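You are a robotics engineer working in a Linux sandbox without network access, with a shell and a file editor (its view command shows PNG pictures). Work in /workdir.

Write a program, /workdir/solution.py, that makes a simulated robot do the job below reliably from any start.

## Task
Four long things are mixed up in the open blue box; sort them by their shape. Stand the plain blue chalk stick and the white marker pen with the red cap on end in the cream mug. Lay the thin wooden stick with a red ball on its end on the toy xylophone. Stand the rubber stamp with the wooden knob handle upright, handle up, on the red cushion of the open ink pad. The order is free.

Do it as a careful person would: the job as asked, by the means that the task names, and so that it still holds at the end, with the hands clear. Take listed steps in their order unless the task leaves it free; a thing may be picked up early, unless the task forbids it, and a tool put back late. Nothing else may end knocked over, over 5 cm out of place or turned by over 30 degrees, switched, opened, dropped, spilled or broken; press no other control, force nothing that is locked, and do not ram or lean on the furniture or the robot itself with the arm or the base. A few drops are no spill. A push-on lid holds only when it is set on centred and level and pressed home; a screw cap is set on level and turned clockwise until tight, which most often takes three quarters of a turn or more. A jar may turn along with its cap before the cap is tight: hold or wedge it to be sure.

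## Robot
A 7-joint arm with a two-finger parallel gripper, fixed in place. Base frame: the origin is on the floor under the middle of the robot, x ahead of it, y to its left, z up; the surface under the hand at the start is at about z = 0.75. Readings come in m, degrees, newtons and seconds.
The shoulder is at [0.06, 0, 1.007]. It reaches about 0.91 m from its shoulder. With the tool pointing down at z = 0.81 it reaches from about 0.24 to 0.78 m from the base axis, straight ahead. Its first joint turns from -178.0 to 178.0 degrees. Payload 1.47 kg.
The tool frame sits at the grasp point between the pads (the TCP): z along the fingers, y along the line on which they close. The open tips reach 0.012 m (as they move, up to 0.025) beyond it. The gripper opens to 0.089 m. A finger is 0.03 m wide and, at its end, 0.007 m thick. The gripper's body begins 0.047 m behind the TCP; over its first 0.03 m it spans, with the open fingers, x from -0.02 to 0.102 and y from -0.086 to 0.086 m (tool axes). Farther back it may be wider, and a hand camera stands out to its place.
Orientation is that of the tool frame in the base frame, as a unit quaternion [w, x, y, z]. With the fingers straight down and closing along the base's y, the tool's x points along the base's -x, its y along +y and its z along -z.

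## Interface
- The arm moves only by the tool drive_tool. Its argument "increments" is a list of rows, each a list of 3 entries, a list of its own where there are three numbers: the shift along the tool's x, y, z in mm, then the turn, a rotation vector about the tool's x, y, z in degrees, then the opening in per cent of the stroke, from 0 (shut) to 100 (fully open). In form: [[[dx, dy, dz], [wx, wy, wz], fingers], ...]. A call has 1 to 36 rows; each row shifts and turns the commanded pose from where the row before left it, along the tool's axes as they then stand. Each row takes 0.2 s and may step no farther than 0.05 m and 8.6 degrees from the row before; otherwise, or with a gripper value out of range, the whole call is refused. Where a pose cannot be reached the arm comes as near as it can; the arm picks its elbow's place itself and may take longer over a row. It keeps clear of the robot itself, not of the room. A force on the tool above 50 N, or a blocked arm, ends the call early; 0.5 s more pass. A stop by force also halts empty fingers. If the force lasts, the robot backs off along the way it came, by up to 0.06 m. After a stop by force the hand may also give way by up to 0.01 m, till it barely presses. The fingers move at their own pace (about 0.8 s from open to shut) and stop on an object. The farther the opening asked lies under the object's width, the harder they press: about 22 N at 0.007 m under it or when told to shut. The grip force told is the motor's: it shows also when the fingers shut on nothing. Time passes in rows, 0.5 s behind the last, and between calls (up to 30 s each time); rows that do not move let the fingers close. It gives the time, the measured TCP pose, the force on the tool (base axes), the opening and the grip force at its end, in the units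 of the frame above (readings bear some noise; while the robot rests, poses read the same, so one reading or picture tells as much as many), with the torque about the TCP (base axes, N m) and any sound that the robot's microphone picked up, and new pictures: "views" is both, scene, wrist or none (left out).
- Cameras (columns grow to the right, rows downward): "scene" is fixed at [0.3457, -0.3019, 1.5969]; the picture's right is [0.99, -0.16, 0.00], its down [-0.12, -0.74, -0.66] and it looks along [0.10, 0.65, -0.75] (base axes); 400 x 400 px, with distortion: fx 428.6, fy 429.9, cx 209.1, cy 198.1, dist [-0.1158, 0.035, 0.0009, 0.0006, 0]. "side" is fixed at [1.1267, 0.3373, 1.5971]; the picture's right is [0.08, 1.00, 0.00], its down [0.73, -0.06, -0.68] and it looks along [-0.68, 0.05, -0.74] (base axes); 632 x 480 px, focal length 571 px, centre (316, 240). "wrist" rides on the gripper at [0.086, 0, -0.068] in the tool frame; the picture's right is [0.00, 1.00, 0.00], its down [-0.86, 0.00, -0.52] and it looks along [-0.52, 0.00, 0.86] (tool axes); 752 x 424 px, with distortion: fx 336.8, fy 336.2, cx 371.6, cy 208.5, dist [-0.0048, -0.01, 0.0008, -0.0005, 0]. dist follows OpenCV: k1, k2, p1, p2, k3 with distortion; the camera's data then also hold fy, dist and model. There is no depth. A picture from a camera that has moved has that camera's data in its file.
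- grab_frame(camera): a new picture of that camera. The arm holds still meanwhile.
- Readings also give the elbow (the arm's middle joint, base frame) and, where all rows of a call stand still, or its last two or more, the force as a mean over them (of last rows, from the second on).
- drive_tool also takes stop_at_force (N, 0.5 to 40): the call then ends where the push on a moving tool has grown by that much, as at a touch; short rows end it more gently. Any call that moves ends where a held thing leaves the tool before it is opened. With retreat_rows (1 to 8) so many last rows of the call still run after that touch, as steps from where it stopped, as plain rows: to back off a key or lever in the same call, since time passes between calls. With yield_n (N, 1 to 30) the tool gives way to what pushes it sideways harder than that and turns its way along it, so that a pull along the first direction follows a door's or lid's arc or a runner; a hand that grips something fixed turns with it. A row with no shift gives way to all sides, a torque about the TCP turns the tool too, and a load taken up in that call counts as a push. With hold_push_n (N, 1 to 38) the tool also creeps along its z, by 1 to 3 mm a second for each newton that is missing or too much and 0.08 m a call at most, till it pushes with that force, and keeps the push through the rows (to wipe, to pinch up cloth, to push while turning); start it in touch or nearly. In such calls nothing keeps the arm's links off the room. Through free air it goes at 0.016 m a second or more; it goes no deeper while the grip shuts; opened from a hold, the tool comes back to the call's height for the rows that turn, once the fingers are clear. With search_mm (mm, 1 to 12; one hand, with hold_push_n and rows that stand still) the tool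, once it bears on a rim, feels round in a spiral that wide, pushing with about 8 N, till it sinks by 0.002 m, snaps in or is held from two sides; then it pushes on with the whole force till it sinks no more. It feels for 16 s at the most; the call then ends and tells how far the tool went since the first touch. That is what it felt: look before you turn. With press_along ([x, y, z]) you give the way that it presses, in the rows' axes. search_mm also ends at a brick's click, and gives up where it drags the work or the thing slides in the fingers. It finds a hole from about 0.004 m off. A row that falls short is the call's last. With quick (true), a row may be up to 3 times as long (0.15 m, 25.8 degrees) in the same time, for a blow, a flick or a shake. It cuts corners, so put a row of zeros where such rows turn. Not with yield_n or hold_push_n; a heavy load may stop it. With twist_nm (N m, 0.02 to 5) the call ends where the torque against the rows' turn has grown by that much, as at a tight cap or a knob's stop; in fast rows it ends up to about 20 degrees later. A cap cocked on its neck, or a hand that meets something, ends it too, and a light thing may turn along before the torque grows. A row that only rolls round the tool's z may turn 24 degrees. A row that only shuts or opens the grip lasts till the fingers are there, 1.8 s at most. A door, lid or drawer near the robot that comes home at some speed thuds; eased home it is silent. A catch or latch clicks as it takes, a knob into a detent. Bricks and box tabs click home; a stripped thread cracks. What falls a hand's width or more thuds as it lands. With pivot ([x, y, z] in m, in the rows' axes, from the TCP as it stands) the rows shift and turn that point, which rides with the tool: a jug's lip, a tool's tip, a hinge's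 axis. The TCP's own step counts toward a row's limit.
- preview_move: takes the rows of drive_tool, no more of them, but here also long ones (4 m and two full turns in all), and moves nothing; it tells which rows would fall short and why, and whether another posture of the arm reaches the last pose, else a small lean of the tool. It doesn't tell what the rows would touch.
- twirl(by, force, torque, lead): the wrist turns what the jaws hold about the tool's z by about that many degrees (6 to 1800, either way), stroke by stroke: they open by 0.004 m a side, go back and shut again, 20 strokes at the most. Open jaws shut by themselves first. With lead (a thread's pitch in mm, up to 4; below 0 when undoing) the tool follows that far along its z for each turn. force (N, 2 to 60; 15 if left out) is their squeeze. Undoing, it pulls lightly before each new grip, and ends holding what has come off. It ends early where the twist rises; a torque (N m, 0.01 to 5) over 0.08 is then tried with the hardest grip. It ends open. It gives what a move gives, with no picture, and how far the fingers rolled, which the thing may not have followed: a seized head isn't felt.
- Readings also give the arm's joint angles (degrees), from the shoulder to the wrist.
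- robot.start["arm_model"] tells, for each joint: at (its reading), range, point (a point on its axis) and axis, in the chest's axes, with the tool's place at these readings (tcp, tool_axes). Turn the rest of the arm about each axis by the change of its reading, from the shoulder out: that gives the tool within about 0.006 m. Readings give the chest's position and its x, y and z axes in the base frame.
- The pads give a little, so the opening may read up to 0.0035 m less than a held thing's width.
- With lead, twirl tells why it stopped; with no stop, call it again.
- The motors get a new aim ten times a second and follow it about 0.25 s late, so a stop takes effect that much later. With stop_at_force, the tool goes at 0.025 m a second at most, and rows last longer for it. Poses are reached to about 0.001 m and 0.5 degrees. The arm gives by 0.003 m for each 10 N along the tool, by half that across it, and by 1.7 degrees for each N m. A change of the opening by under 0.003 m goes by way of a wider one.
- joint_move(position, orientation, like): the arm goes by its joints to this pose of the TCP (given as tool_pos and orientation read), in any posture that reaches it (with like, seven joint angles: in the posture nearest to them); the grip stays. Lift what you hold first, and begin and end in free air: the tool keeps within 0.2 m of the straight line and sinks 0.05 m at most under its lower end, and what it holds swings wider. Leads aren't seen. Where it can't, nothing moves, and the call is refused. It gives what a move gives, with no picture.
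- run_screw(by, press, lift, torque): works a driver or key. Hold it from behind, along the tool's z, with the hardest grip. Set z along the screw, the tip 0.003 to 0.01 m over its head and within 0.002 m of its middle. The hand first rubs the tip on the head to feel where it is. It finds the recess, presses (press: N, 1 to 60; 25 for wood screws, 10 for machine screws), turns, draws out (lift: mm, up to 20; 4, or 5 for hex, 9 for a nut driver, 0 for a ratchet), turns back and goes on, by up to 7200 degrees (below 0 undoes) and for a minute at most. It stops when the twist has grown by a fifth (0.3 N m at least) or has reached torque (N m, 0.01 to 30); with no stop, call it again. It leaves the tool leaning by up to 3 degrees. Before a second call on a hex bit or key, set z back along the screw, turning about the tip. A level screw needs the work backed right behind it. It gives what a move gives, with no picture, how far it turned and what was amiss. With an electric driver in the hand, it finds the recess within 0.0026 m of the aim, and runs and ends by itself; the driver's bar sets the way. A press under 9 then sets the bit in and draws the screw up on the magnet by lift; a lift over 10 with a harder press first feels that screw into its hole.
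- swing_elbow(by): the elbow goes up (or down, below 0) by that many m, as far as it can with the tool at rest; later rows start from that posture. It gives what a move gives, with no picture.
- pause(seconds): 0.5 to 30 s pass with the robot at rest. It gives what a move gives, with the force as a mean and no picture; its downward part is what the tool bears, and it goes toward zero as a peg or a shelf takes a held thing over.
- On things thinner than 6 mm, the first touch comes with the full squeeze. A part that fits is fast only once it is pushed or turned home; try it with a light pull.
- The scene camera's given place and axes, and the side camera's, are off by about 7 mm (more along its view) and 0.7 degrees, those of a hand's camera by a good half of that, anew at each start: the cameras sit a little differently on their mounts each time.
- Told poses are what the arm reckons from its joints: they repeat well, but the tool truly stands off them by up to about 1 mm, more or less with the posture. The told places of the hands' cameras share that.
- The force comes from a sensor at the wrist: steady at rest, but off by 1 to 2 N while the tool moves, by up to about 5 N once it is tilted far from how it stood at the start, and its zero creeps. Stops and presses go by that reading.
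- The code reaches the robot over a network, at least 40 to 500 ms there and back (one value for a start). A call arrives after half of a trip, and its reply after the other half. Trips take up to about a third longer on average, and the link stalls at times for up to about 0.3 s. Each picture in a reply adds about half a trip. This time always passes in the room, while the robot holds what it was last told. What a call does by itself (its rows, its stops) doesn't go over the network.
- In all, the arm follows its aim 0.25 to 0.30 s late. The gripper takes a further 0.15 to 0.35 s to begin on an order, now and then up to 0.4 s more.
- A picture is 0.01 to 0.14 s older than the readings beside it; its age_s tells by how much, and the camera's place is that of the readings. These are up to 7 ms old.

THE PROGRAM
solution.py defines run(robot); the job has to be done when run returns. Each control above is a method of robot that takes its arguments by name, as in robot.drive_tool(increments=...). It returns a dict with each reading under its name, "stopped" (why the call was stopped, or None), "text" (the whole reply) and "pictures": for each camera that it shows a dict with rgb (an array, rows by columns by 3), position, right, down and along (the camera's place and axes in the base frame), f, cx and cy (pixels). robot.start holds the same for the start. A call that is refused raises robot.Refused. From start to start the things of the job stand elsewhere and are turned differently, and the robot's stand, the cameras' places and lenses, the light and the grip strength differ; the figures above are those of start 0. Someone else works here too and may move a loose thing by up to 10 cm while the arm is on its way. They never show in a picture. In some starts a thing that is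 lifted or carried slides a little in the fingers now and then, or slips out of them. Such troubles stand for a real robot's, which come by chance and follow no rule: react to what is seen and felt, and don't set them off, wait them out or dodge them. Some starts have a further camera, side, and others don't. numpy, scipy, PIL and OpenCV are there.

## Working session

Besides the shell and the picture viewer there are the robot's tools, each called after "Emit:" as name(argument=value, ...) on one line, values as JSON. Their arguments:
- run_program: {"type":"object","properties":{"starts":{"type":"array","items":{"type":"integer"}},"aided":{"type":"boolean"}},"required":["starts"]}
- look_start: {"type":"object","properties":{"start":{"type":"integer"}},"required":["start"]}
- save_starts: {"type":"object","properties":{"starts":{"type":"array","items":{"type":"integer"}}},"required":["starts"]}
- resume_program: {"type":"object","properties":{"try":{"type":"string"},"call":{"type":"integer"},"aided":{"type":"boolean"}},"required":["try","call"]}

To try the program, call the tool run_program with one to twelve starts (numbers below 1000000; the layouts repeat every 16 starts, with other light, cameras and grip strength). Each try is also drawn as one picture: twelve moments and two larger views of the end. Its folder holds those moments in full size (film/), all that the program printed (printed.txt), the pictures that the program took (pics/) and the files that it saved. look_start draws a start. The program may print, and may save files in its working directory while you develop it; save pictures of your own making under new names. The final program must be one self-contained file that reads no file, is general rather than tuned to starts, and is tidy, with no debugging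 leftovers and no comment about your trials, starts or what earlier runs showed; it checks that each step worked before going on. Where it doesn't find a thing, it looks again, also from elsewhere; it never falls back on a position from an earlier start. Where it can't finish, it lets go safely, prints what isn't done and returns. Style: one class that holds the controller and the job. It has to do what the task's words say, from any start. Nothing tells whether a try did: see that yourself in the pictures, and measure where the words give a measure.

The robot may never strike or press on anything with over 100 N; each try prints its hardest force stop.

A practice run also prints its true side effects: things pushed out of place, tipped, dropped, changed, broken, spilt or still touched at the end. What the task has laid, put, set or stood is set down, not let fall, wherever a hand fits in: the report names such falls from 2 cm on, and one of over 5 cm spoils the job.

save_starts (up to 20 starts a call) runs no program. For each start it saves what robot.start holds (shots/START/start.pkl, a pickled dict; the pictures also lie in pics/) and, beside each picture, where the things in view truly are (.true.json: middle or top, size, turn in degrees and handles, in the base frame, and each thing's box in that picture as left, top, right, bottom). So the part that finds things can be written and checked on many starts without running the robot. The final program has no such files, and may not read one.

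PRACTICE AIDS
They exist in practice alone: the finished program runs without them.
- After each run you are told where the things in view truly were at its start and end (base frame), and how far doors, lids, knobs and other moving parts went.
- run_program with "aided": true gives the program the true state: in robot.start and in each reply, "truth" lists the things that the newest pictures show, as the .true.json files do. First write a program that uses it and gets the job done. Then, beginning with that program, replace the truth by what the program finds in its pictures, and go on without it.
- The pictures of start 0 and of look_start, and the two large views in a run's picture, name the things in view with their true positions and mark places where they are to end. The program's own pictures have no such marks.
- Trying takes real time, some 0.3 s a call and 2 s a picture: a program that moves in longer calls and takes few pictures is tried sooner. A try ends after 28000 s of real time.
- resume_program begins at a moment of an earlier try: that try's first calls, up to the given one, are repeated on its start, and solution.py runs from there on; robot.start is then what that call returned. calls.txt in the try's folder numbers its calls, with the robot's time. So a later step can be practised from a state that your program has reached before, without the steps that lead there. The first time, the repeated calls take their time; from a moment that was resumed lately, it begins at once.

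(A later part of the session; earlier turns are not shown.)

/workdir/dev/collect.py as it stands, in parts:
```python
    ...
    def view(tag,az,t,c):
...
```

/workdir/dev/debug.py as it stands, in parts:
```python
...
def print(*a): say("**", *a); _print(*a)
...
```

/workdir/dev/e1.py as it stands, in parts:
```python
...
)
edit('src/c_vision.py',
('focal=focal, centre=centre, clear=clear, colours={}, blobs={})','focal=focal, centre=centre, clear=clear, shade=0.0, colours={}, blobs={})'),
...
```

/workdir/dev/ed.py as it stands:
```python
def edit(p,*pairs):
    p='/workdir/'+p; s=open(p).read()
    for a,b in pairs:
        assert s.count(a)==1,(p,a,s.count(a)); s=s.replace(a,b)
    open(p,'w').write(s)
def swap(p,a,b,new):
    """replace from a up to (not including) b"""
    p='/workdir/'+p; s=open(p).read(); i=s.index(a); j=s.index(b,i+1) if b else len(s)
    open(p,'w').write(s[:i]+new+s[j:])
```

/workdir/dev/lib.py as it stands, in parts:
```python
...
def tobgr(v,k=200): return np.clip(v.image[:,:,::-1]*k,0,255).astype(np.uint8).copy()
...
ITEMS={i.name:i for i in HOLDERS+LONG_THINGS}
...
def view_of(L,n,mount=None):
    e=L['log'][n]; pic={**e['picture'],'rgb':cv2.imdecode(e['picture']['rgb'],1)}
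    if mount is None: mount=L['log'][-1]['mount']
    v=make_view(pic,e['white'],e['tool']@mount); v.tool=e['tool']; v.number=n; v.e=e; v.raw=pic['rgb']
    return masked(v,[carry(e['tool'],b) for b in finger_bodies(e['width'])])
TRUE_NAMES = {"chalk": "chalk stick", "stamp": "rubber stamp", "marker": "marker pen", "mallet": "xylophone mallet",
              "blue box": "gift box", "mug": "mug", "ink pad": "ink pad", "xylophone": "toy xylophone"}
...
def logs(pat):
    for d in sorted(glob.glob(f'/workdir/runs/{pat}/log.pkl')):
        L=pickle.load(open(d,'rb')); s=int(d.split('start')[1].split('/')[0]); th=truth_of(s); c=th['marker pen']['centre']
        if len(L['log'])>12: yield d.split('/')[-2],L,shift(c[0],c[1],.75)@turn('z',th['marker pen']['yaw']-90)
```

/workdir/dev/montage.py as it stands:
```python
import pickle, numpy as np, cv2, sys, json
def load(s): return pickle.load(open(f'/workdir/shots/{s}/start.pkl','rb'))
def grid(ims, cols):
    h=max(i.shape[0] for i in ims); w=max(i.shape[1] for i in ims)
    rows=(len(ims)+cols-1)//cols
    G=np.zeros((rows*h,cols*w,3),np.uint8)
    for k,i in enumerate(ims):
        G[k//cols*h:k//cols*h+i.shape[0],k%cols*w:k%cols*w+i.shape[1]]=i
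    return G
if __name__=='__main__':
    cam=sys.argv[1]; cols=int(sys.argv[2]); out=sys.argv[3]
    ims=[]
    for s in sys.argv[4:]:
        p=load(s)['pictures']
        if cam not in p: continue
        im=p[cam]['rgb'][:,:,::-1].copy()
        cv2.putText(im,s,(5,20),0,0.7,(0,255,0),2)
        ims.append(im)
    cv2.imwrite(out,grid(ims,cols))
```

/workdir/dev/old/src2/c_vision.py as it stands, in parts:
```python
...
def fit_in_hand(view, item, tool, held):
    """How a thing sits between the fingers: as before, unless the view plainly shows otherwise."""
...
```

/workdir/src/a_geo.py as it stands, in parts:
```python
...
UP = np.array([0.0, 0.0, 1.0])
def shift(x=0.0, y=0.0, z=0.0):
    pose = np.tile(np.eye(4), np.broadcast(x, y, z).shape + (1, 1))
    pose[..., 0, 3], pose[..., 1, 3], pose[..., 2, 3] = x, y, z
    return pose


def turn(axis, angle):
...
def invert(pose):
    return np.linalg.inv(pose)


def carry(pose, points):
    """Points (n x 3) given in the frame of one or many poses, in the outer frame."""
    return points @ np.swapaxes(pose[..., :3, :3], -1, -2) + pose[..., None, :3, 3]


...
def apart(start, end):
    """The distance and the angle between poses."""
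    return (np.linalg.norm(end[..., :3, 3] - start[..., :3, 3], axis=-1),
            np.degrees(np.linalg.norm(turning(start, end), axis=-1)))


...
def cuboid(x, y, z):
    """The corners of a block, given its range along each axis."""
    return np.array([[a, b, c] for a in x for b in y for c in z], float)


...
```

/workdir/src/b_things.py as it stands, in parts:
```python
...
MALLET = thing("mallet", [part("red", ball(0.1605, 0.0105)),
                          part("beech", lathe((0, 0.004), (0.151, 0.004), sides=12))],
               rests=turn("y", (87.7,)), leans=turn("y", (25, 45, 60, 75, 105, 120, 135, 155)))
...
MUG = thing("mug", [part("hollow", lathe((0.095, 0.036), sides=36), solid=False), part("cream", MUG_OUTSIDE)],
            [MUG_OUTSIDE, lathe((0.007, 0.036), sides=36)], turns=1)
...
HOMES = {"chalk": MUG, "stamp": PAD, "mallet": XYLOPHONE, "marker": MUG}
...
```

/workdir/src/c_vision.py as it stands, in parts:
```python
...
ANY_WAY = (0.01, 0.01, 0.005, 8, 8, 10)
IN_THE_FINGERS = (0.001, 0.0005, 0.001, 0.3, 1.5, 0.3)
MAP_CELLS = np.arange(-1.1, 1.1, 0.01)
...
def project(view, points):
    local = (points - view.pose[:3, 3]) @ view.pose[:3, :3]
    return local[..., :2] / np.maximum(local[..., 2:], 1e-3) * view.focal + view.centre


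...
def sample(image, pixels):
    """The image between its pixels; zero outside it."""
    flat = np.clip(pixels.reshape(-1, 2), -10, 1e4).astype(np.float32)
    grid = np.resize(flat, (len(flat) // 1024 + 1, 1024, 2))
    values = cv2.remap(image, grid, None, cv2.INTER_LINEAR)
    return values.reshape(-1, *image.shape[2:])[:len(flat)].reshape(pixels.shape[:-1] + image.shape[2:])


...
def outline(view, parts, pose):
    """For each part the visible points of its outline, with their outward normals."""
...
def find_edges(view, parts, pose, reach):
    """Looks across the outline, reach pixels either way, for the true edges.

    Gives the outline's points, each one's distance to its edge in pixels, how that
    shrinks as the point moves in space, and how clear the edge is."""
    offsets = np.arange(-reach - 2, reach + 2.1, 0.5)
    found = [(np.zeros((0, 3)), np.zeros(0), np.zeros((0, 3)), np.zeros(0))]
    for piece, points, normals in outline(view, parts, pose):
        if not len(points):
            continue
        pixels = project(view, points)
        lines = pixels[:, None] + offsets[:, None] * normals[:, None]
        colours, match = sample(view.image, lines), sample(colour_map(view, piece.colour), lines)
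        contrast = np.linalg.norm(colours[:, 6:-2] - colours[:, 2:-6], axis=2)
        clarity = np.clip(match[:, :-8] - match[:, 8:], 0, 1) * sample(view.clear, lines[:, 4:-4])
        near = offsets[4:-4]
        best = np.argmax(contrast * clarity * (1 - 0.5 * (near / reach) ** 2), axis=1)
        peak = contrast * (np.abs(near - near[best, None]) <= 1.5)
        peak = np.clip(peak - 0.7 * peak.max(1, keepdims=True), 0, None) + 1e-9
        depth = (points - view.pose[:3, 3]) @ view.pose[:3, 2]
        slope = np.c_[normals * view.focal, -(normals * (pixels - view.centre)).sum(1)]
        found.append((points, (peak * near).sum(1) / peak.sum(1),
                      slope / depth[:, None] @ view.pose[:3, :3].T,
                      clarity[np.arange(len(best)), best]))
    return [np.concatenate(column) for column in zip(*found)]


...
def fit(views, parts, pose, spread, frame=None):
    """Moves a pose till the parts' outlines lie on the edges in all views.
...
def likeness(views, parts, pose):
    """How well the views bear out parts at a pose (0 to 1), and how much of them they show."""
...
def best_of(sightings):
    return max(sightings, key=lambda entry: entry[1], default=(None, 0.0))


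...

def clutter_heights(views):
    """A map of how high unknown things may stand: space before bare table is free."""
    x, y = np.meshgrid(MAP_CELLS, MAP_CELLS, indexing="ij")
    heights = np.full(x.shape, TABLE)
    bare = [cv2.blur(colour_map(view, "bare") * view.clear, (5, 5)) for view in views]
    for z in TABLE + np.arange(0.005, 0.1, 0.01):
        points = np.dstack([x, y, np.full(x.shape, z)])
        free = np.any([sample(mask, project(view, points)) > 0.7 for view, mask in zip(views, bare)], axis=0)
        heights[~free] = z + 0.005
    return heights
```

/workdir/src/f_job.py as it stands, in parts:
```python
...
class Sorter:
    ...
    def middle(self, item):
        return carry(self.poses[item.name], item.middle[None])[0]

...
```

View /workdir/dev/v.png

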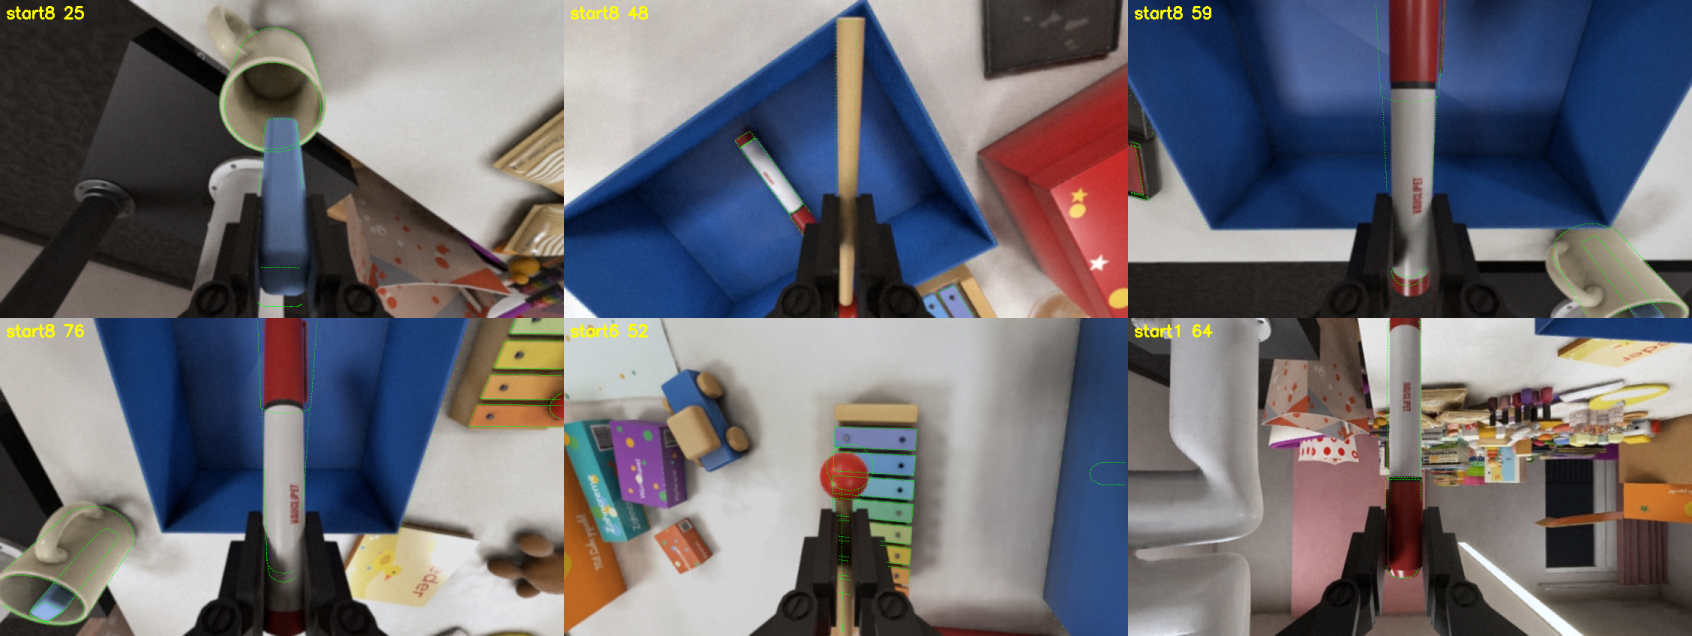

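```bash
cd /workdir/dev; export OMP_NUM_THREADS=1; python3 - <<'E'
from ed import *
edit('src/c_vision.py',('def clutter_heights(','''def fit_in_hand(view, item, held):
    """How a thing sits in the tool frame: as before, unless the view shows that it has slid or swung."""
    parts = [piece for piece in item.parts if piece.normal is None]
    pads = view.tool @ shift(z=0.012)

    def attempt(swing, slide):
        start = pads @ turn("y", swing) @ invert(pads) @ view.tool @ held @ shift(z=slide)
        pose = fit([view], parts, start, IN_THE_FINGERS, pads)
        distance, angle = apart(invert(pads) @ view.tool @ held, invert(pads) @ pose)
        score, shown = likeness([view], parts, pose)
        return pose, score * min(1.0, 0.7 + shown) - 0.001 * angle

    pose, score = attempt(0, 0)
    if score < PLAIN_HOLD:
        others = [attempt(swing, slide) for swing in range(-60, 61, 12) for slide in (-0.02, -0.01, 0, 0.01, 0.02)]
        pose, score = best_of([(pose, score + 0.03)] + others)
    return invert(view.tool) @ pose, score


def clutter_heights('''),('IN_THE_FINGERS = (0.001, 0.0005, 0.001, 0.3, 1.5, 0.3)','IN_THE_FINGERS = (0.001, 0.001, 0.001, 0.5, 2, 0.5)\nPLAIN_HOLD = 2'))
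E
cat > t12.py <<'E'
from lib import *
from multiprocessing import Pool
exec(open('/workdir/dev/var.py').read())
def one(arg):
    name,L,box=arg; R=[]; held=None
    for n,e in enumerate(L['log']):
        if not e['load']: held=None; continue
        it=ITEMS[e['load']]
        if held is None: held=e['held']
        t=next((t for t in e['truth'] if t['name']==TRUE_NAMES[it.name]),None)
        if not t or it.name not in ONLY or (e['tool']@held)[2,3]<.775+.03*(HOMES[it.name] is MUG): continue
        v=view_of(L,n); t0=time.time(); h,sc=fit_in_hand(v,it,held); dt=time.time()-t0
        def err(h):
            p=e['tool']@h; z=carry(p,it.points)[:,2]; m=carry(p,it.middle[None])[0]+(.0035*UP if it is MALLET else 0)
            return np.linalg.norm(m-t['centre'])*1e3,(z.min()-t['foot_top_z'][0])*1e3,(z.max()-t['foot_top_z'][1])*1e3
        R.append((it.name,f'{name[2:3]}_{name[9:]}:{n}',sc,err(held),err(h),apart(held,h)[1],dt))
    return R
if __name__=='__main__':
    R=sum(Pool(2).map(one,list(logs(sys.argv[1])),1),[]); pickle.dump(R,open('/tmp/R.pkl','wb'))
    for it in ONLY:
        G=[r for r in R if r[0]==it]; m=lambda e:np.abs(e).max()
        for kind,g in (('still',[r for r in G if m(r[3])<4]),('slid',[r for r in G if m(r[3])>=4])):
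            if not g: continue
            a=np.array([m(r[4]) for r in g]); s=np.array([r[2] for r in g])
            print(f"{it} {kind} n={len(g)} before {np.median([m(r[3]) for r in g]):.1f} after {np.median(a):.1f} {np.percentile(a,90):.1f} score {s.min():.2f} {np.median(s):.2f} t={np.mean([r[6] for r in g]):.1f}")
            print('     ',' | '.join(f"{r[1]} {r[2]:.2f} {m(r[3]):.0f}>{m(r[4]):.0f} {r[5]:.0f}d" for r in sorted(g,key=lambda r:-m(r[4]))[:5] if m(r[4])>4))
E
echo "FALSE=4; ONLY=['chalk','stamp','mallet','marker']" > var.py; time python3 t12.py '01[12]_*'
```

```text
chalk still n=20 before 1.2 after 1.2 1.7 score 0.89 0.99 t=0.3
      
chalk slid n=7 before 6.2 after 3.5 13.1 score 0.69 0.82 t=0.3
      2_8:26 0.81 4>24 1d | 2_8:25 0.82 4>6 3d | 2_6:16 0.79 6>6 2d
stamp still n=31 before 1.2 after 1.8 5.5 score 0.53 0.76 t=0.7
      2_8:37 0.62 3>9 2d | 2_8:38 0.62 3>9 2d | 2_6:37 0.61 4>6 5d | 2_6:38 0.53 4>5 7d | 2_10:31 0.68 1>5 0d
stamp slid n=2 before 13.8 after 14.4 15.1 score 0.74 0.77 t=0.8
      2_10:29 0.74 14>15 3d | 2_10:28 0.79 13>14 1d
mallet still n=31 before 2.3 after 2.2 15.1 score 0.62 0.84 t=0.4
      1_2:77 0.81 2>34 24d | 1_5:41 0.76 2>32 23d | 2_1:41 0.69 3>29 24d | 2_0:40 0.84 2>15 11d
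mallet slid n=11 before 5.7 after 25.6 34.3 score 0.62 0.74 t=0.4
      2_6:52 0.62 5>51 23d | 2_8:48 0.74 35>34 1d | 2_8:50 0.70 36>34 1d | 2_6:54 0.75 4>29 12d | 1_4:88 0.72 6>26 12d
marker still n=56 before 2.0 after 4.7 15.7 score 0.43 0.64 t=0.6
      2_10:65 0.60 3>22 10d | 2_10:71 0.61 3>21 10d | 2_10:68 0.61 3>21 10d | 1_4:106 0.57 2>17 11d | 1_4:105 0.73 2>16 10d
marker slid n=44 before 39.5 after 11.7 24.1 score 0.34 0.51 t=0.6
      2_8:76 0.39 64>30 25d | 2_8:66 0.42 26>28 35d | 2_1:68 0.57 10>26 9d | 2_1:65 0.60 9>25 9d | 2_8:67 0.43 31>24 35d
real	1m8.905s
user	1m51.829s
sys	0m1.298s
```

```bash
cd /workdir/dev; export OMP_NUM_THREADS=1; cat > t13.py <<'E'
from lib import *
ims=[]
for arg in sys.argv[1:]:
    r,n=arg.split(':'); a,b=r.split('_'); n=int(n); _,L,box=next(logs(f'{10+int(a):03d}_start{b}')); e=L['log'][n]; it=ITEMS[e['load']]
    k=n
    while L['log'][k-1]['load']: k-=1
    held=L['log'][k]['held']; v=view_of(L,n); h,sc=fit_in_hand(v,it,held)
    t=next(t for t in e['truth'] if t['name']==TRUE_NAMES[it.name])
    im=cv2.resize(tobgr(v,240)[:,296:456],None,fx=2,fy=2,interpolation=cv2.INTER_CUBIC)
    for hh,col in((held,(0,255,255)),(h,(0,255,0))):
        for p,pts,nn in outline(v,[p for p in it.parts if p.normal is None],e['tool']@hh):
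            for u in project(v,pts): cv2.circle(im,tuple(np.round((u-[296,0]+.5)*2-.5).astype(int).tolist()),0,col,-1)
    z=lambda h:carry(e['tool']@h,it.points)[:,2]
    print(arg,it.name,f'{sc:.2f}','true z',t['foot_top_z'],'planned %.3f %.3f'%(z(held).min(),z(held).max()),'fit %.3f %.3f'%(z(h).min(),z(h).max()),'axis',held[:3,2].round(2),h[:3,2].round(2))
    ims.append(im)
cv2.imwrite('v.png',np.hstack(ims))
E
python3 t13.py 1_2:77 2_8:48 2_6:52 2_10:65 2_8:59 2_1:65
```

```text
1_2:77 mallet 0.81 true z [0.791, 0.813] planned 0.790 0.811 fit 0.757 0.843 axis [-0.95 -0.   -0.31] [-0.74 -0.01 -0.67]
2_8:48 mallet 0.74 true z [0.848, 0.932] planned 0.883 0.905 fit 0.882 0.903 axis [-0.95  0.   -0.31] [-0.96  0.01 -0.29]
2_6:52 mallet 0.62 true z [0.885, 0.908] planned 0.883 0.904 fit 0.834 0.914 axis [0.97 0.   0.24] [ 0.99  0.01 -0.15]
2_10:65 marker 0.60 true z [0.937, 0.991] planned 0.940 0.988 fit 0.959 0.985 axis [-0.85  0.   -0.53] [-0.93 -0.01 -0.37]
2_8:59 marker 0.59 true z [0.85, 0.909] planned 0.883 0.901 fit 0.852 0.907 axis [ 1.  0. -0.] [0.95 0.   0.3 ]
2_1:65 marker 0.60 true z [0.931, 0.98] planned 0.940 0.976 fit 0.956 0.974 axis [-0.85  0.   -0.53] [-0.92 -0.01 -0.39]
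```

View /workdir/dev/v.png

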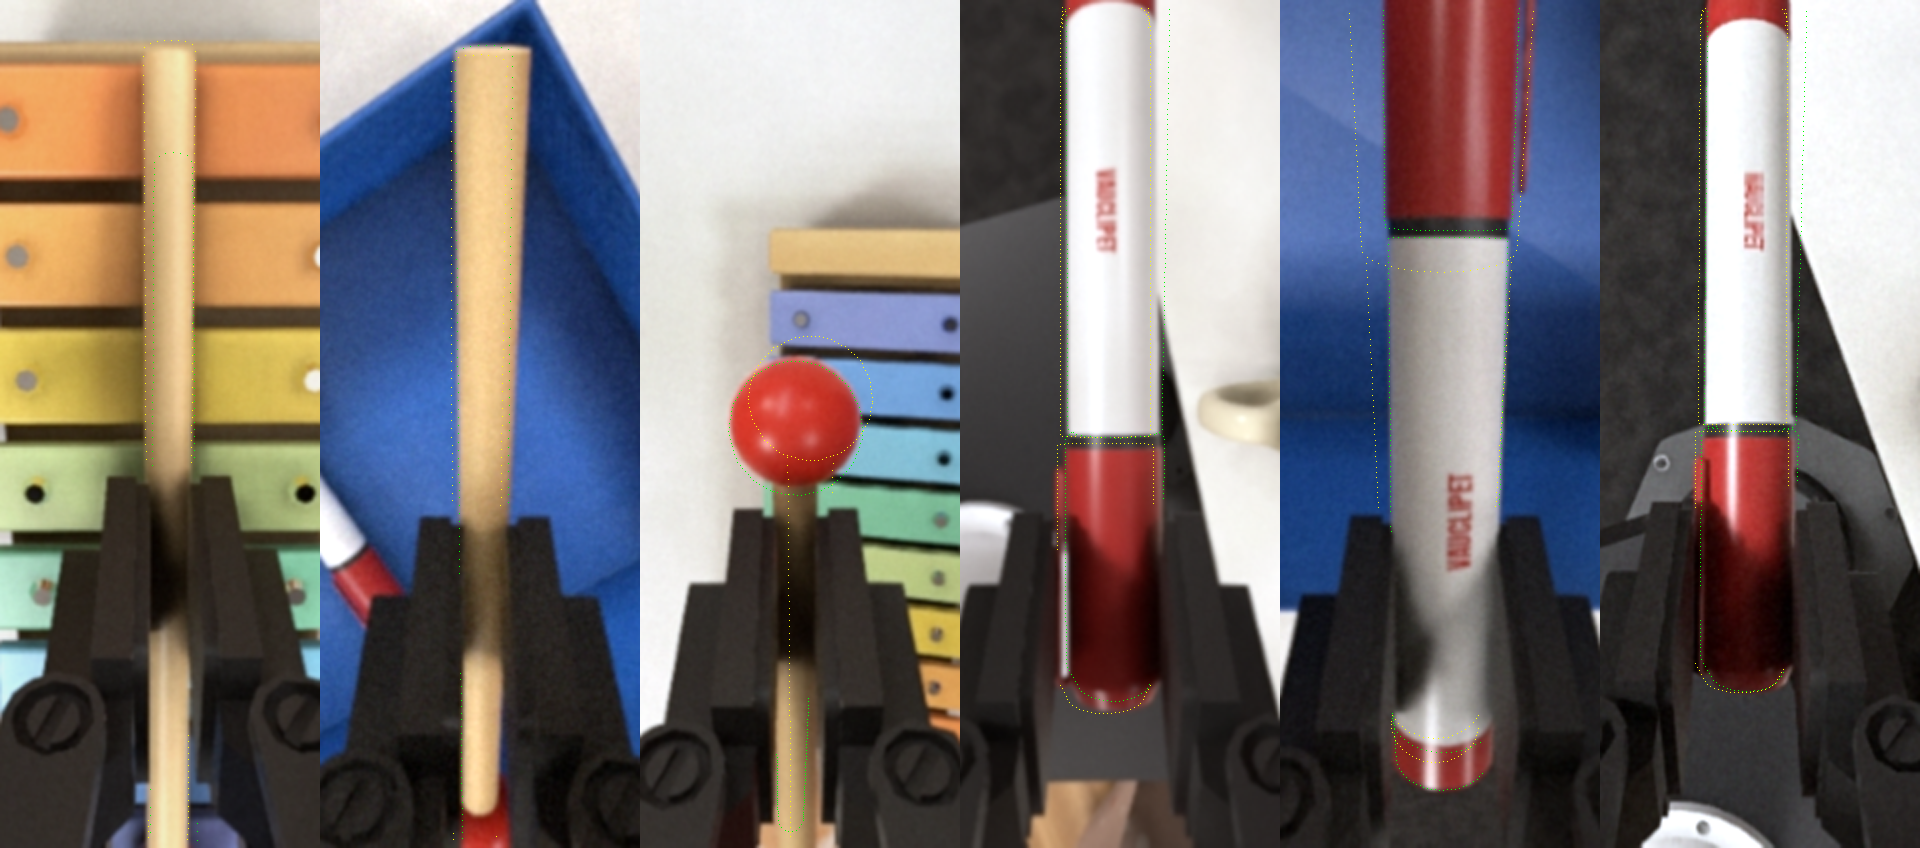

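```bash
cd /workdir/dev; export OMP_NUM_THREADS=1; python3 - <<'E'
from ed import *
edit('src/c_vision.py',
('''        clarity = np.clip(match[:, :-8] - match[:, 8:], 0, 1) * sample(view.clear, lines[:, 4:-4])
''','''        plain = np.clip(contrast / (np.linalg.norm(colours[:, 4:-4], axis=2) + 0.1) / 0.06, 0, 1)
        clarity = plain * match[:, :-8] * (1 - SAME * match[:, 8:]) * sample(view.clear, lines[:, 4:-4])
'''),('PLAIN_HOLD = 2','SAME = 0.7'))
swap('src/c_vision.py','def fit_in_hand(','def clutter_heights(','''def fit_in_hand(view, item, held):
    """How a thing sits in the tool frame: as before, unless the view plainly shows that it has slid or swung."""
    parts = [piece for piece in item.parts if piece.normal is None]
    pads = view.tool @ shift(z=0.012)

    def attempt(spread, swing=0, slide=0):
        """A fitted pose, and how much more of its outline lies on edges than not."""
        start = pads @ turn("y", swing) @ invert(pads) @ view.tool @ held @ shift(z=slide)
        pose = fit([view], parts, start, spread, pads)
        _, gaps, _, clarity = find_edges(view, parts, pose, 5)
        return pose, (np.minimum(2.5 * clarity, 1) * np.exp(-gaps ** 2 / 2) - 0.3).sum()

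    pose, score = attempt(FAST_IN_THE_FINGERS)
    moved = [attempt(LOOSE_IN_THE_FINGERS, swing, slide)
             for swing in range(-60, 61, 10) for slide in (-0.02, -0.01, 0, 0.01, 0.02)]
    other, gain = best_of([(p, s - score) for p, s in moved])
    return invert(view.tool) @ other, gain, score


''')
edit('src/c_vision.py',('IN_THE_FINGERS = (0.001, 0.001, 0.001, 0.5, 2, 0.5)','FAST_IN_THE_FINGERS = (0.0002, 0.001, 0.0002, 0.5, 0.1, 0.5)\nLOOSE_IN_THE_FINGERS = (0.001, 0.001, 0.001, 0.5, 2, 0.5)'))
swap('dev/t12.py',"        v=view_of(L,n)","    return R",'''        v=view_of(L,n); t0=time.time(); h,gain,sc=fit_in_hand(v,it,held); dt=time.time()-t0
        def err(h):
            p=e['tool']@h; m=carry(p,it.middle[None])[0]+(.0035*UP if it is MALLET else 0); z=carry(p,np.outer((0,it.length),UP))[:,2]
            true=t['foot_top_z'][1]-t['foot_top_z'][0]; box=np.ptp(carry(p,cuboid(*zip(it.points.min(0),it.points.max(0))))[:,2])
            return np.linalg.norm(m-t['centre'])*1e3,max(0,abs(true-box)*500-4)
        R.append((it.name,f'{name[2:3]}_{name[9:]}:{n}',(gain,sc),err(held),err(h),apart(held,h)[1],dt))
''')
swap('dev/t12.py',"            a=np.array([m(r[4])",None,'''            a=np.array([m(r[4]) for r in g]); s=np.array([r[2] for r in g])
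            print(f"{it} {kind} n={len(g)} before {np.median([m(r[3]) for r in g]):.1f} after {np.median(a):.1f} {np.percentile(a,90):.1f} gain {s[:,0].min():.0f} {np.median(s[:,0]):.0f} {s[:,0].max():.0f} base {np.median(s[:,1]):.0f} t={np.mean([r[6] for r in g]):.1f}")
            g=sorted([r for r in g if m(r[4])>4],key=lambda r:-r[2][0])[:5] if kind=='still' else sorted(g,key=lambda r:-m(r[4]))[:8]
            print('     ',' | '.join(f"{r[1]} {r[2][1]:.0f}+{r[2][0]:.0f} {m(r[3]):.0f}>{m(r[4]):.0f} {r[5]:.0f}d" for r in g))
''')
edit('dev/t13.py',('h,sc=fit_in_hand','h,sc,_=fit_in_hand'))
E
time python3 t12.py '01[12]_*'
```

```text
chalk still n=20 before 1.2 after 1.2 1.7 gain 6 20 35 base 38 t=0.4
      
chalk slid n=7 before 5.2 after 3.4 4.7 gain 2 26 41 base 23 t=0.4
      2_8:25 44+12 4>5 1d | 2_8:26 47+2 4>5 1d | 1_2:38 4+35 23>4 1d | 2_6:16 24+17 5>3 0d | 1_2:39 15+38 22>3 1d | 2_1:16 23+26 4>2 0d | 1_2:40 7+41 23>1 2d
stamp still n=33 before 1.1 after 1.6 5.8 gain 2 43 123 base 15 t=0.9
      2_8:36 -60+123 2>6 1d | 2_8:37 -58+103 2>8 2d | 2_6:37 -8+63 2>8 1d | 2_6:38 -19+41 3>8 1d | 2_10:26 -1+26 1>5 0d
mallet still n=32 before 1.1 after 1.2 1.9 gain -1 3 69 base 74 t=0.5
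      2_6:48 20+69 3>12 9d | 2_1:41 28+23 1>27 21d
mallet slid n=10 before 4.9 after 12.3 24.8 gain 42 58 88 base 4 t=0.5
      2_6:53 -19+71 5>25 19d | 2_6:54 -17+88 4>25 19d | 2_6:52 -31+72 5>25 19d | 1_4:88 4+56 5>13 11d | 1_4:90 7+54 5>13 10d | 1_4:89 5+59 5>12 10d | 2_8:50 31+42 25>8 20d | 2_8:49 34+42 25>8 20d
marker still n=66 before 1.6 after 2.0 2.8 gain -5 14 83 base 113 t=0.8
      
marker slid n=34 before 29.3 after 8.2 17.2 gain 72 115 167 base -45 t=0.8
      2_8:82 -48+72 28>21 56d | 2_8:85 -52+94 33>19 60d | 2_8:86 -59+135 53>18 60d | 2_8:88 -51+80 34>18 60d | 2_8:89 -62+123 53>16 60d | 2_8:90 -57+96 37>15 61d | 2_8:92 -56+112 54>15 61d | 2_8:81 -54+123 26>12 50d
real	1m27.958s
user	2m23.280s
sys	0m1.371s
```

```bash
cd /workdir; ls; ls src dev runs | head -120; wc -l src/*.py; cat dev/build.sh
```

```text
__pycache__
dev
pics
runs
shots
solution.py
src
start0
dev:
a1.py
a2.py
a3.py
a4.py
a5.py
build.sh
collect.py
debug.py
e1.py
ed.py
ev.sh
lib.py
m_scene.png
m_w0.png
m_w1.png
montage.py
old
show.py
sv.py
t1.py
t10.py
t11.py
t12.py
t13.py
t2.py
t3.py
t4.py
t5.py
t6.py
t7.py
t8.py
t9.py
v.png
v1.png
var.py
z.py

runs:
002_start0
003_start0
003_start3
004_start10
004_start12
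004_start13
004_start2
004_start5
004_start6
004_start7
004_start8
007_start0
008_start0
009_start0
010_start0
010_start1
010_start2
010_start3
011_start2
011_start4
011_start5
011_start9
012_start0
012_start1
012_start10
012_start6
012_start7
012_start8

src:
a_geo.py
b_things.py
c_vision.py
d_arm.py
e_plan.py
f_job.py
  113 src/a_geo.py
  118 src/b_things.py
  362 src/c_vision.py
  108 src/d_arm.py
  196 src/e_plan.py
  447 src/f_job.py
 1344 total
#!/bin/bash
# build.sh final | debug | verbose
cd /workdir; cat src/[0-9a-f]_*.py > solution.py
case $1 in debug) sed 's/__VERBOSE__/False/' dev/debug.py >> solution.py;; cheat) sed 's/__VERBOSE__/True/' dev/debug.py >> solution.py;; esac
python3 -m py_compile solution.py && wc -l solution.py
```

```bash
cd /workdir; cat src/a_geo.py src/b_things.py
```

```text
from functools import lru_cache
from types import SimpleNamespace

import cv2
import numpy as np
from scipy.spatial import ConvexHull
from scipy.spatial.transform import Rotation

# ---------------------------------------------------------------- geometry
# Lengths are in metres, angles in degrees, poses are 4 x 4 matrices.

UP = np.array([0.0, 0.0, 1.0])


def shift(x=0.0, y=0.0, z=0.0):
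    pose = np.tile(np.eye(4), np.broadcast(x, y, z).shape + (1, 1))
    pose[..., 0, 3], pose[..., 1, 3], pose[..., 2, 3] = x, y, z
    return pose


def turn(axis, angle):
    angle = np.radians(angle)
    i, j = {"x": (1, 2), "y": (2, 0), "z": (0, 1)}[axis]
    pose = np.tile(np.eye(4), np.shape(angle) + (1, 1))
    pose[..., i, i] = pose[..., j, j] = np.cos(angle)
    pose[..., j, i], pose[..., i, j] = np.sin(angle), -np.sin(angle)
    return pose


def twist(step):
    """The pose of a shift step[:3] with a rotation vector step[3:] (radians)."""
    pose = shift(*step[:3])
    pose[:3, :3] = Rotation.from_rotvec(step[3:]).as_matrix()
    return pose


def invert(pose):
    return np.linalg.inv(pose)


def carry(pose, points):
    """Points (n x 3) given in the frame of one or many poses, in the outer frame."""
    return points @ np.swapaxes(pose[..., :3, :3], -1, -2) + pose[..., None, :3, 3]


def turning(start, end):
    """The rotation vector (radians, in the first pose's axes) from one pose to another."""
    return Rotation.from_matrix(np.swapaxes(start[..., :3, :3], -1, -2) @ end[..., :3, :3]).as_rotvec()


def apart(start, end):
    """The distance and the angle between poses."""
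    return (np.linalg.norm(end[..., :3, 3] - start[..., :3, 3], axis=-1),
            np.degrees(np.linalg.norm(turning(start, end), axis=-1)))


def heading(vector):
    return np.degrees(np.arctan2(vector[..., 1], vector[..., 0]))


def wrap(angle):
    return (angle + 180.0) % 360.0 - 180.0


def cuboid(x, y, z):
    """The corners of a block, given its range along each axis."""
    return np.array([[a, b, c] for a in x for b in y for c in z], float)


def lathe(*rings, sides=24):
    """Points of a round body about z, given as (height, radius) rings."""
    angle = np.linspace(0, 2 * np.pi, sides, endpoint=False)
    return np.concatenate([np.c_[r * np.cos(angle), r * np.sin(angle), np.full(sides, z)]
                           for z, r in rings])


def ball(z, radius, height=None):
    angle = np.linspace(0, np.pi, 11)
    return lathe(*zip(z + (height or radius) * np.cos(angle), radius * np.sin(angle)), sides=20)


def rounded(x, y, corner, *heights):
    """Points of an upright prism of half sides x and y with rounded edges."""
    ring = lathe((0, corner), sides=16) @ turn("z", 11.25)[:3, :3]
    ring[:, :2] += np.sign(ring[:, :2]) * [x - corner, y - corner]
    return np.concatenate([ring + z * UP for z in heights])


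def pebble(half, radius):
    """Points of a block standing on z = 0, with all its edges rounded."""
    points = ball(0, radius)
    return points + np.sign(points.round(9)) * (np.array(half) - radius) + half[2] * UP


def over(polygon, points, margin=0.0):
    """Whether points lie over a convex body, as seen from above."""
    sides = ConvexHull(polygon[:, :2]).equations
    return (points[..., :2] @ sides[:, :2].T + sides[:, 2] < margin).all(-1)


def skin(bodies, spacing):
    """Points all over the faces of convex bodies, their edges and corners above all."""
    kept = []
    for body in bodies:
        points = []
        for triangle in body[ConvexHull(body).simplices]:
            steps = int(2 * np.ptp(triangle, axis=0).max() / spacing) + 1
            i, j = np.tril_indices(steps + 1)
            points.append(np.c_[steps - i, i - j, j] @ triangle / steps)
        points = np.concatenate(points)
        points = points[np.argsort(-np.abs((points - body.mean(0)) / np.ptp(body, axis=0)).sum(1))]
        kept.append(points[np.unique(np.round(points / spacing), axis=0, return_index=True)[1]])
    return np.concatenate(kept)


# ------------------------------------------------------------------ things

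TABLE = 0.75
BAR_COLOURS = ("orange", "amber", "yellow", "lime", "green", "cyan", "azure", "violet")

# Each colour: hue (middle, tolerance), saturation range, brightness range (the table is 1).
COLOURS = {
    "navy": ((220, 22), (0.42, 2), (0.08, 2)),
    "chalk": ((202, 21), (0.1, 0.5), (0.6, 2)),
    "shaded chalk": ((204, 22), (0.1, 0.62), (0.12, 2)),
    "red": ((0, 16), (0.42, 2), (0.12, 2)),
    "white": (None, (-1, 0.24), (0.4, 2)),
    "bare": (None, (-1, 0.13), (0.4, 2)),
    "beech": ((35, 18), (0.15, 0.45), (0.25, 2)),
    "oak": ((29, 14), (0.25, 0.72), (0.1, 2)),
    "cream": ((43, 16), (0.06, 0.6), (0.1, 2)),
    "hollow": ((42, 14), (0.13, 0.6), (0.06, 0.85)),
    "black": (None, (-1, 0.55), (-1, 0.4)),
    "orange": ((26, 8), (0.3, 2), (0.65, 2)),
    "amber": ((35, 8), (0.3, 2), (0.65, 2)),
    "yellow": ((51, 10), (0.3, 2), (0.65, 2)),
    "lime": ((76, 16), (0.13, 2), (0.65, 2)),
    "green": ((150, 25), (0.15, 2), (0.65, 2)),
    "cyan": ((198, 10), (0.18, 0.55), (0.65, 2)),
    "azure": ((213, 10), (0.2, 0.6), (0.65, 2)),
    "violet": ((230, 10), (0.15, 0.5), (0.65, 2)),
}


def part(colour, points, solid=True, normal=None):
    """A convex piece of one colour. Solid ones hide each other; one with a normal is a face."""
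    blend = np.random.default_rng(0).dirichlet(np.full(len(points), 1.5 / len(points)), 200)
    inside = 0.85 * blend @ points + 0.15 * points.mean(0)
    probes = [inside[0]]
    while len(probes) < 12:
        apart = np.linalg.norm(inside[:, None] - probes, axis=2).min(1)
        probes.append(inside[apart.argmax()])
    return SimpleNamespace(colour=colour, points=points, solid=solid, normal=normal, probes=np.array(probes),
                           width=np.median(np.ptp(points, axis=0)))


def faces(colour, points):
    """The six faces of a block with rounded edges."""
    return [part(colour, points[points @ normal > (points @ normal).max() - 0.0018], normal=normal)
            for normal in np.r_[np.eye(3), -np.eye(3)]]


def lit(parts, pose, shade):
    """The parts in the light: no faces that don't look up, and nothing wholly below the level shade."""
    return [piece for piece in parts if (piece.normal is None or pose[2, :3] @ piece.normal > 0.6)
            and (piece.points @ pose[2, :3]).max() + pose[2, 3] > shade]


def resting(points, pose):
    """A pose raised or lowered till the lowest of its points is at z = 0."""
    return shift(z=-carry(pose, points)[:, 2].min()) @ pose


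def thing(name, parts, bodies=None, rests=(np.eye(4),), leans=(), turns=360):
    """A rigid thing: the parts that are seen, the easiest to spot first, the bodies that take up
    room, and the ways in which it may rest or lean. It looks the same after turns degrees."""
    bodies = bodies or [piece.points for piece in parts]
    points = np.concatenate(bodies)
    return SimpleNamespace(name=name, parts=parts, bodies=bodies, points=points, turns=turns,
                           length=points[:, 2].max(), middle=(points.min(0) + points.max(0)) / 2,
                           rests=[resting(points, rest) for rest in rests],
                           leans=[resting(points, lean) for lean in leans])


def plate(x, y, *heights):
    return cuboid(x, (-y, y), heights)


# The four long things have their z along their length and their foot at z = 0.
CHALK_BODY = pebble((0.0098, 0.0152, 0.048), 0.004)
CHALK = thing("chalk", faces("chalk", CHALK_BODY) + [part("shaded chalk", CHALK_BODY, solid=False)], [CHALK_BODY],
              rests=(np.eye(4), turn("y", 90), turn("x", 90)), turns=180,
              leans=[turn(axis, angle) for axis in "xy" for angle in (25, -25, 50, -50, 72, -72)])
MARKER = thing("marker", [part("red", lathe((0.0875, 0.009), (0.131, 0.009), (0.135, 0.007))),
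                          part("white", lathe((0.0075, 0.0085), (0.086, 0.0085))),
                          part("red", lathe((0, 0.008), (0.0075, 0.0083)))],
               rests=turn("y", (90, 0, 180)), leans=turn("y", (14, 28, 45, 60, 75, 105, 120, 135, 152, 166)))
MALLET = thing("mallet", [part("red", ball(0.1605, 0.0105)),
                          part("beech", lathe((0, 0.004), (0.151, 0.004), sides=12))],
               rests=turn("y", (87.7,)), leans=turn("y", (25, 45, 60, 75, 105, 120, 135, 155)))
STAMP_PARTS = [part("oak", ball(0.062, 0.016)),
               part("oak", rounded(0.03, 0.0148, 0.003, 0.006, 0.02)),
               part("oak", lathe((0.021, 0.007), (0.05, 0.008), sides=12))]
STAMP = thing("stamp", STAMP_PARTS,
              [rounded(0.029, 0.014, 0.002, 0, 0.006)] + [piece.points for piece in STAMP_PARTS],
              rests=(np.eye(4), turn("x", 90), turn("y", 108)),
              leans=[turn(axis, angle) for axis in "xy" for angle in (20, 45, 70, 120)])

# The four holders stand on the table. Each has two bodies: its outside, and the surface it offers.
BOX_OUTSIDE = plate((-0.1365, 0.1365), 0.0865, 0, 0.097)
BOX = thing("blue box", [part("navy", BOX_OUTSIDE)],
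            [BOX_OUTSIDE, plate((-0.1335, 0.1335), 0.0835, 0.004)], turns=180)
MUG_OUTSIDE = lathe((0, 0.034), (0.01, 0.0395), (0.095, 0.0395), sides=36)
MUG = thing("mug", [part("hollow", lathe((0.095, 0.036), sides=36), solid=False), part("cream", MUG_OUTSIDE)],
            [MUG_OUTSIDE, lathe((0.007, 0.036), sides=36)], turns=1)
PAD = thing("ink pad", [part("red", plate((-0.05, 0.05), 0.031, 0.014), solid=False)]
            + [part("black", cuboid((-0.055, 0.055), (side * 0.0315, side * 0.036), (0.015,)), solid=False)
               for side in (1, -1)],
            [plate((-0.055, 0.055), 0.036, 0, 0.016), plate((-0.048, 0.048), 0.029, 0.014)], turns=180)
XYLOPHONE = thing("xylophone", [
    part(BAR_COLOURS[i], plate(0.02155 * i + np.array([-0.0906, -0.0734]), 0.039 - 0.0007 * i, 0.04), solid=False)
    for i in (4, 0, 1, 2, 3, 5, 6, 7)], [plate((-0.097, 0.097), 0.04, 0, 0.04), plate((-0.091, 0.078), 0.036, 0.04)])

HOLDERS = (BOX, MUG, PAD, XYLOPHONE)
LONG_THINGS = (CHALK, STAMP, MALLET, MARKER)
HOMES = {"chalk": MUG, "stamp": PAD, "mallet": XYLOPHONE, "marker": MUG}


def surface_height(holder):
    """How high a holder's surface lies above the table."""
    return holder.bodies[1][0, 2]
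```

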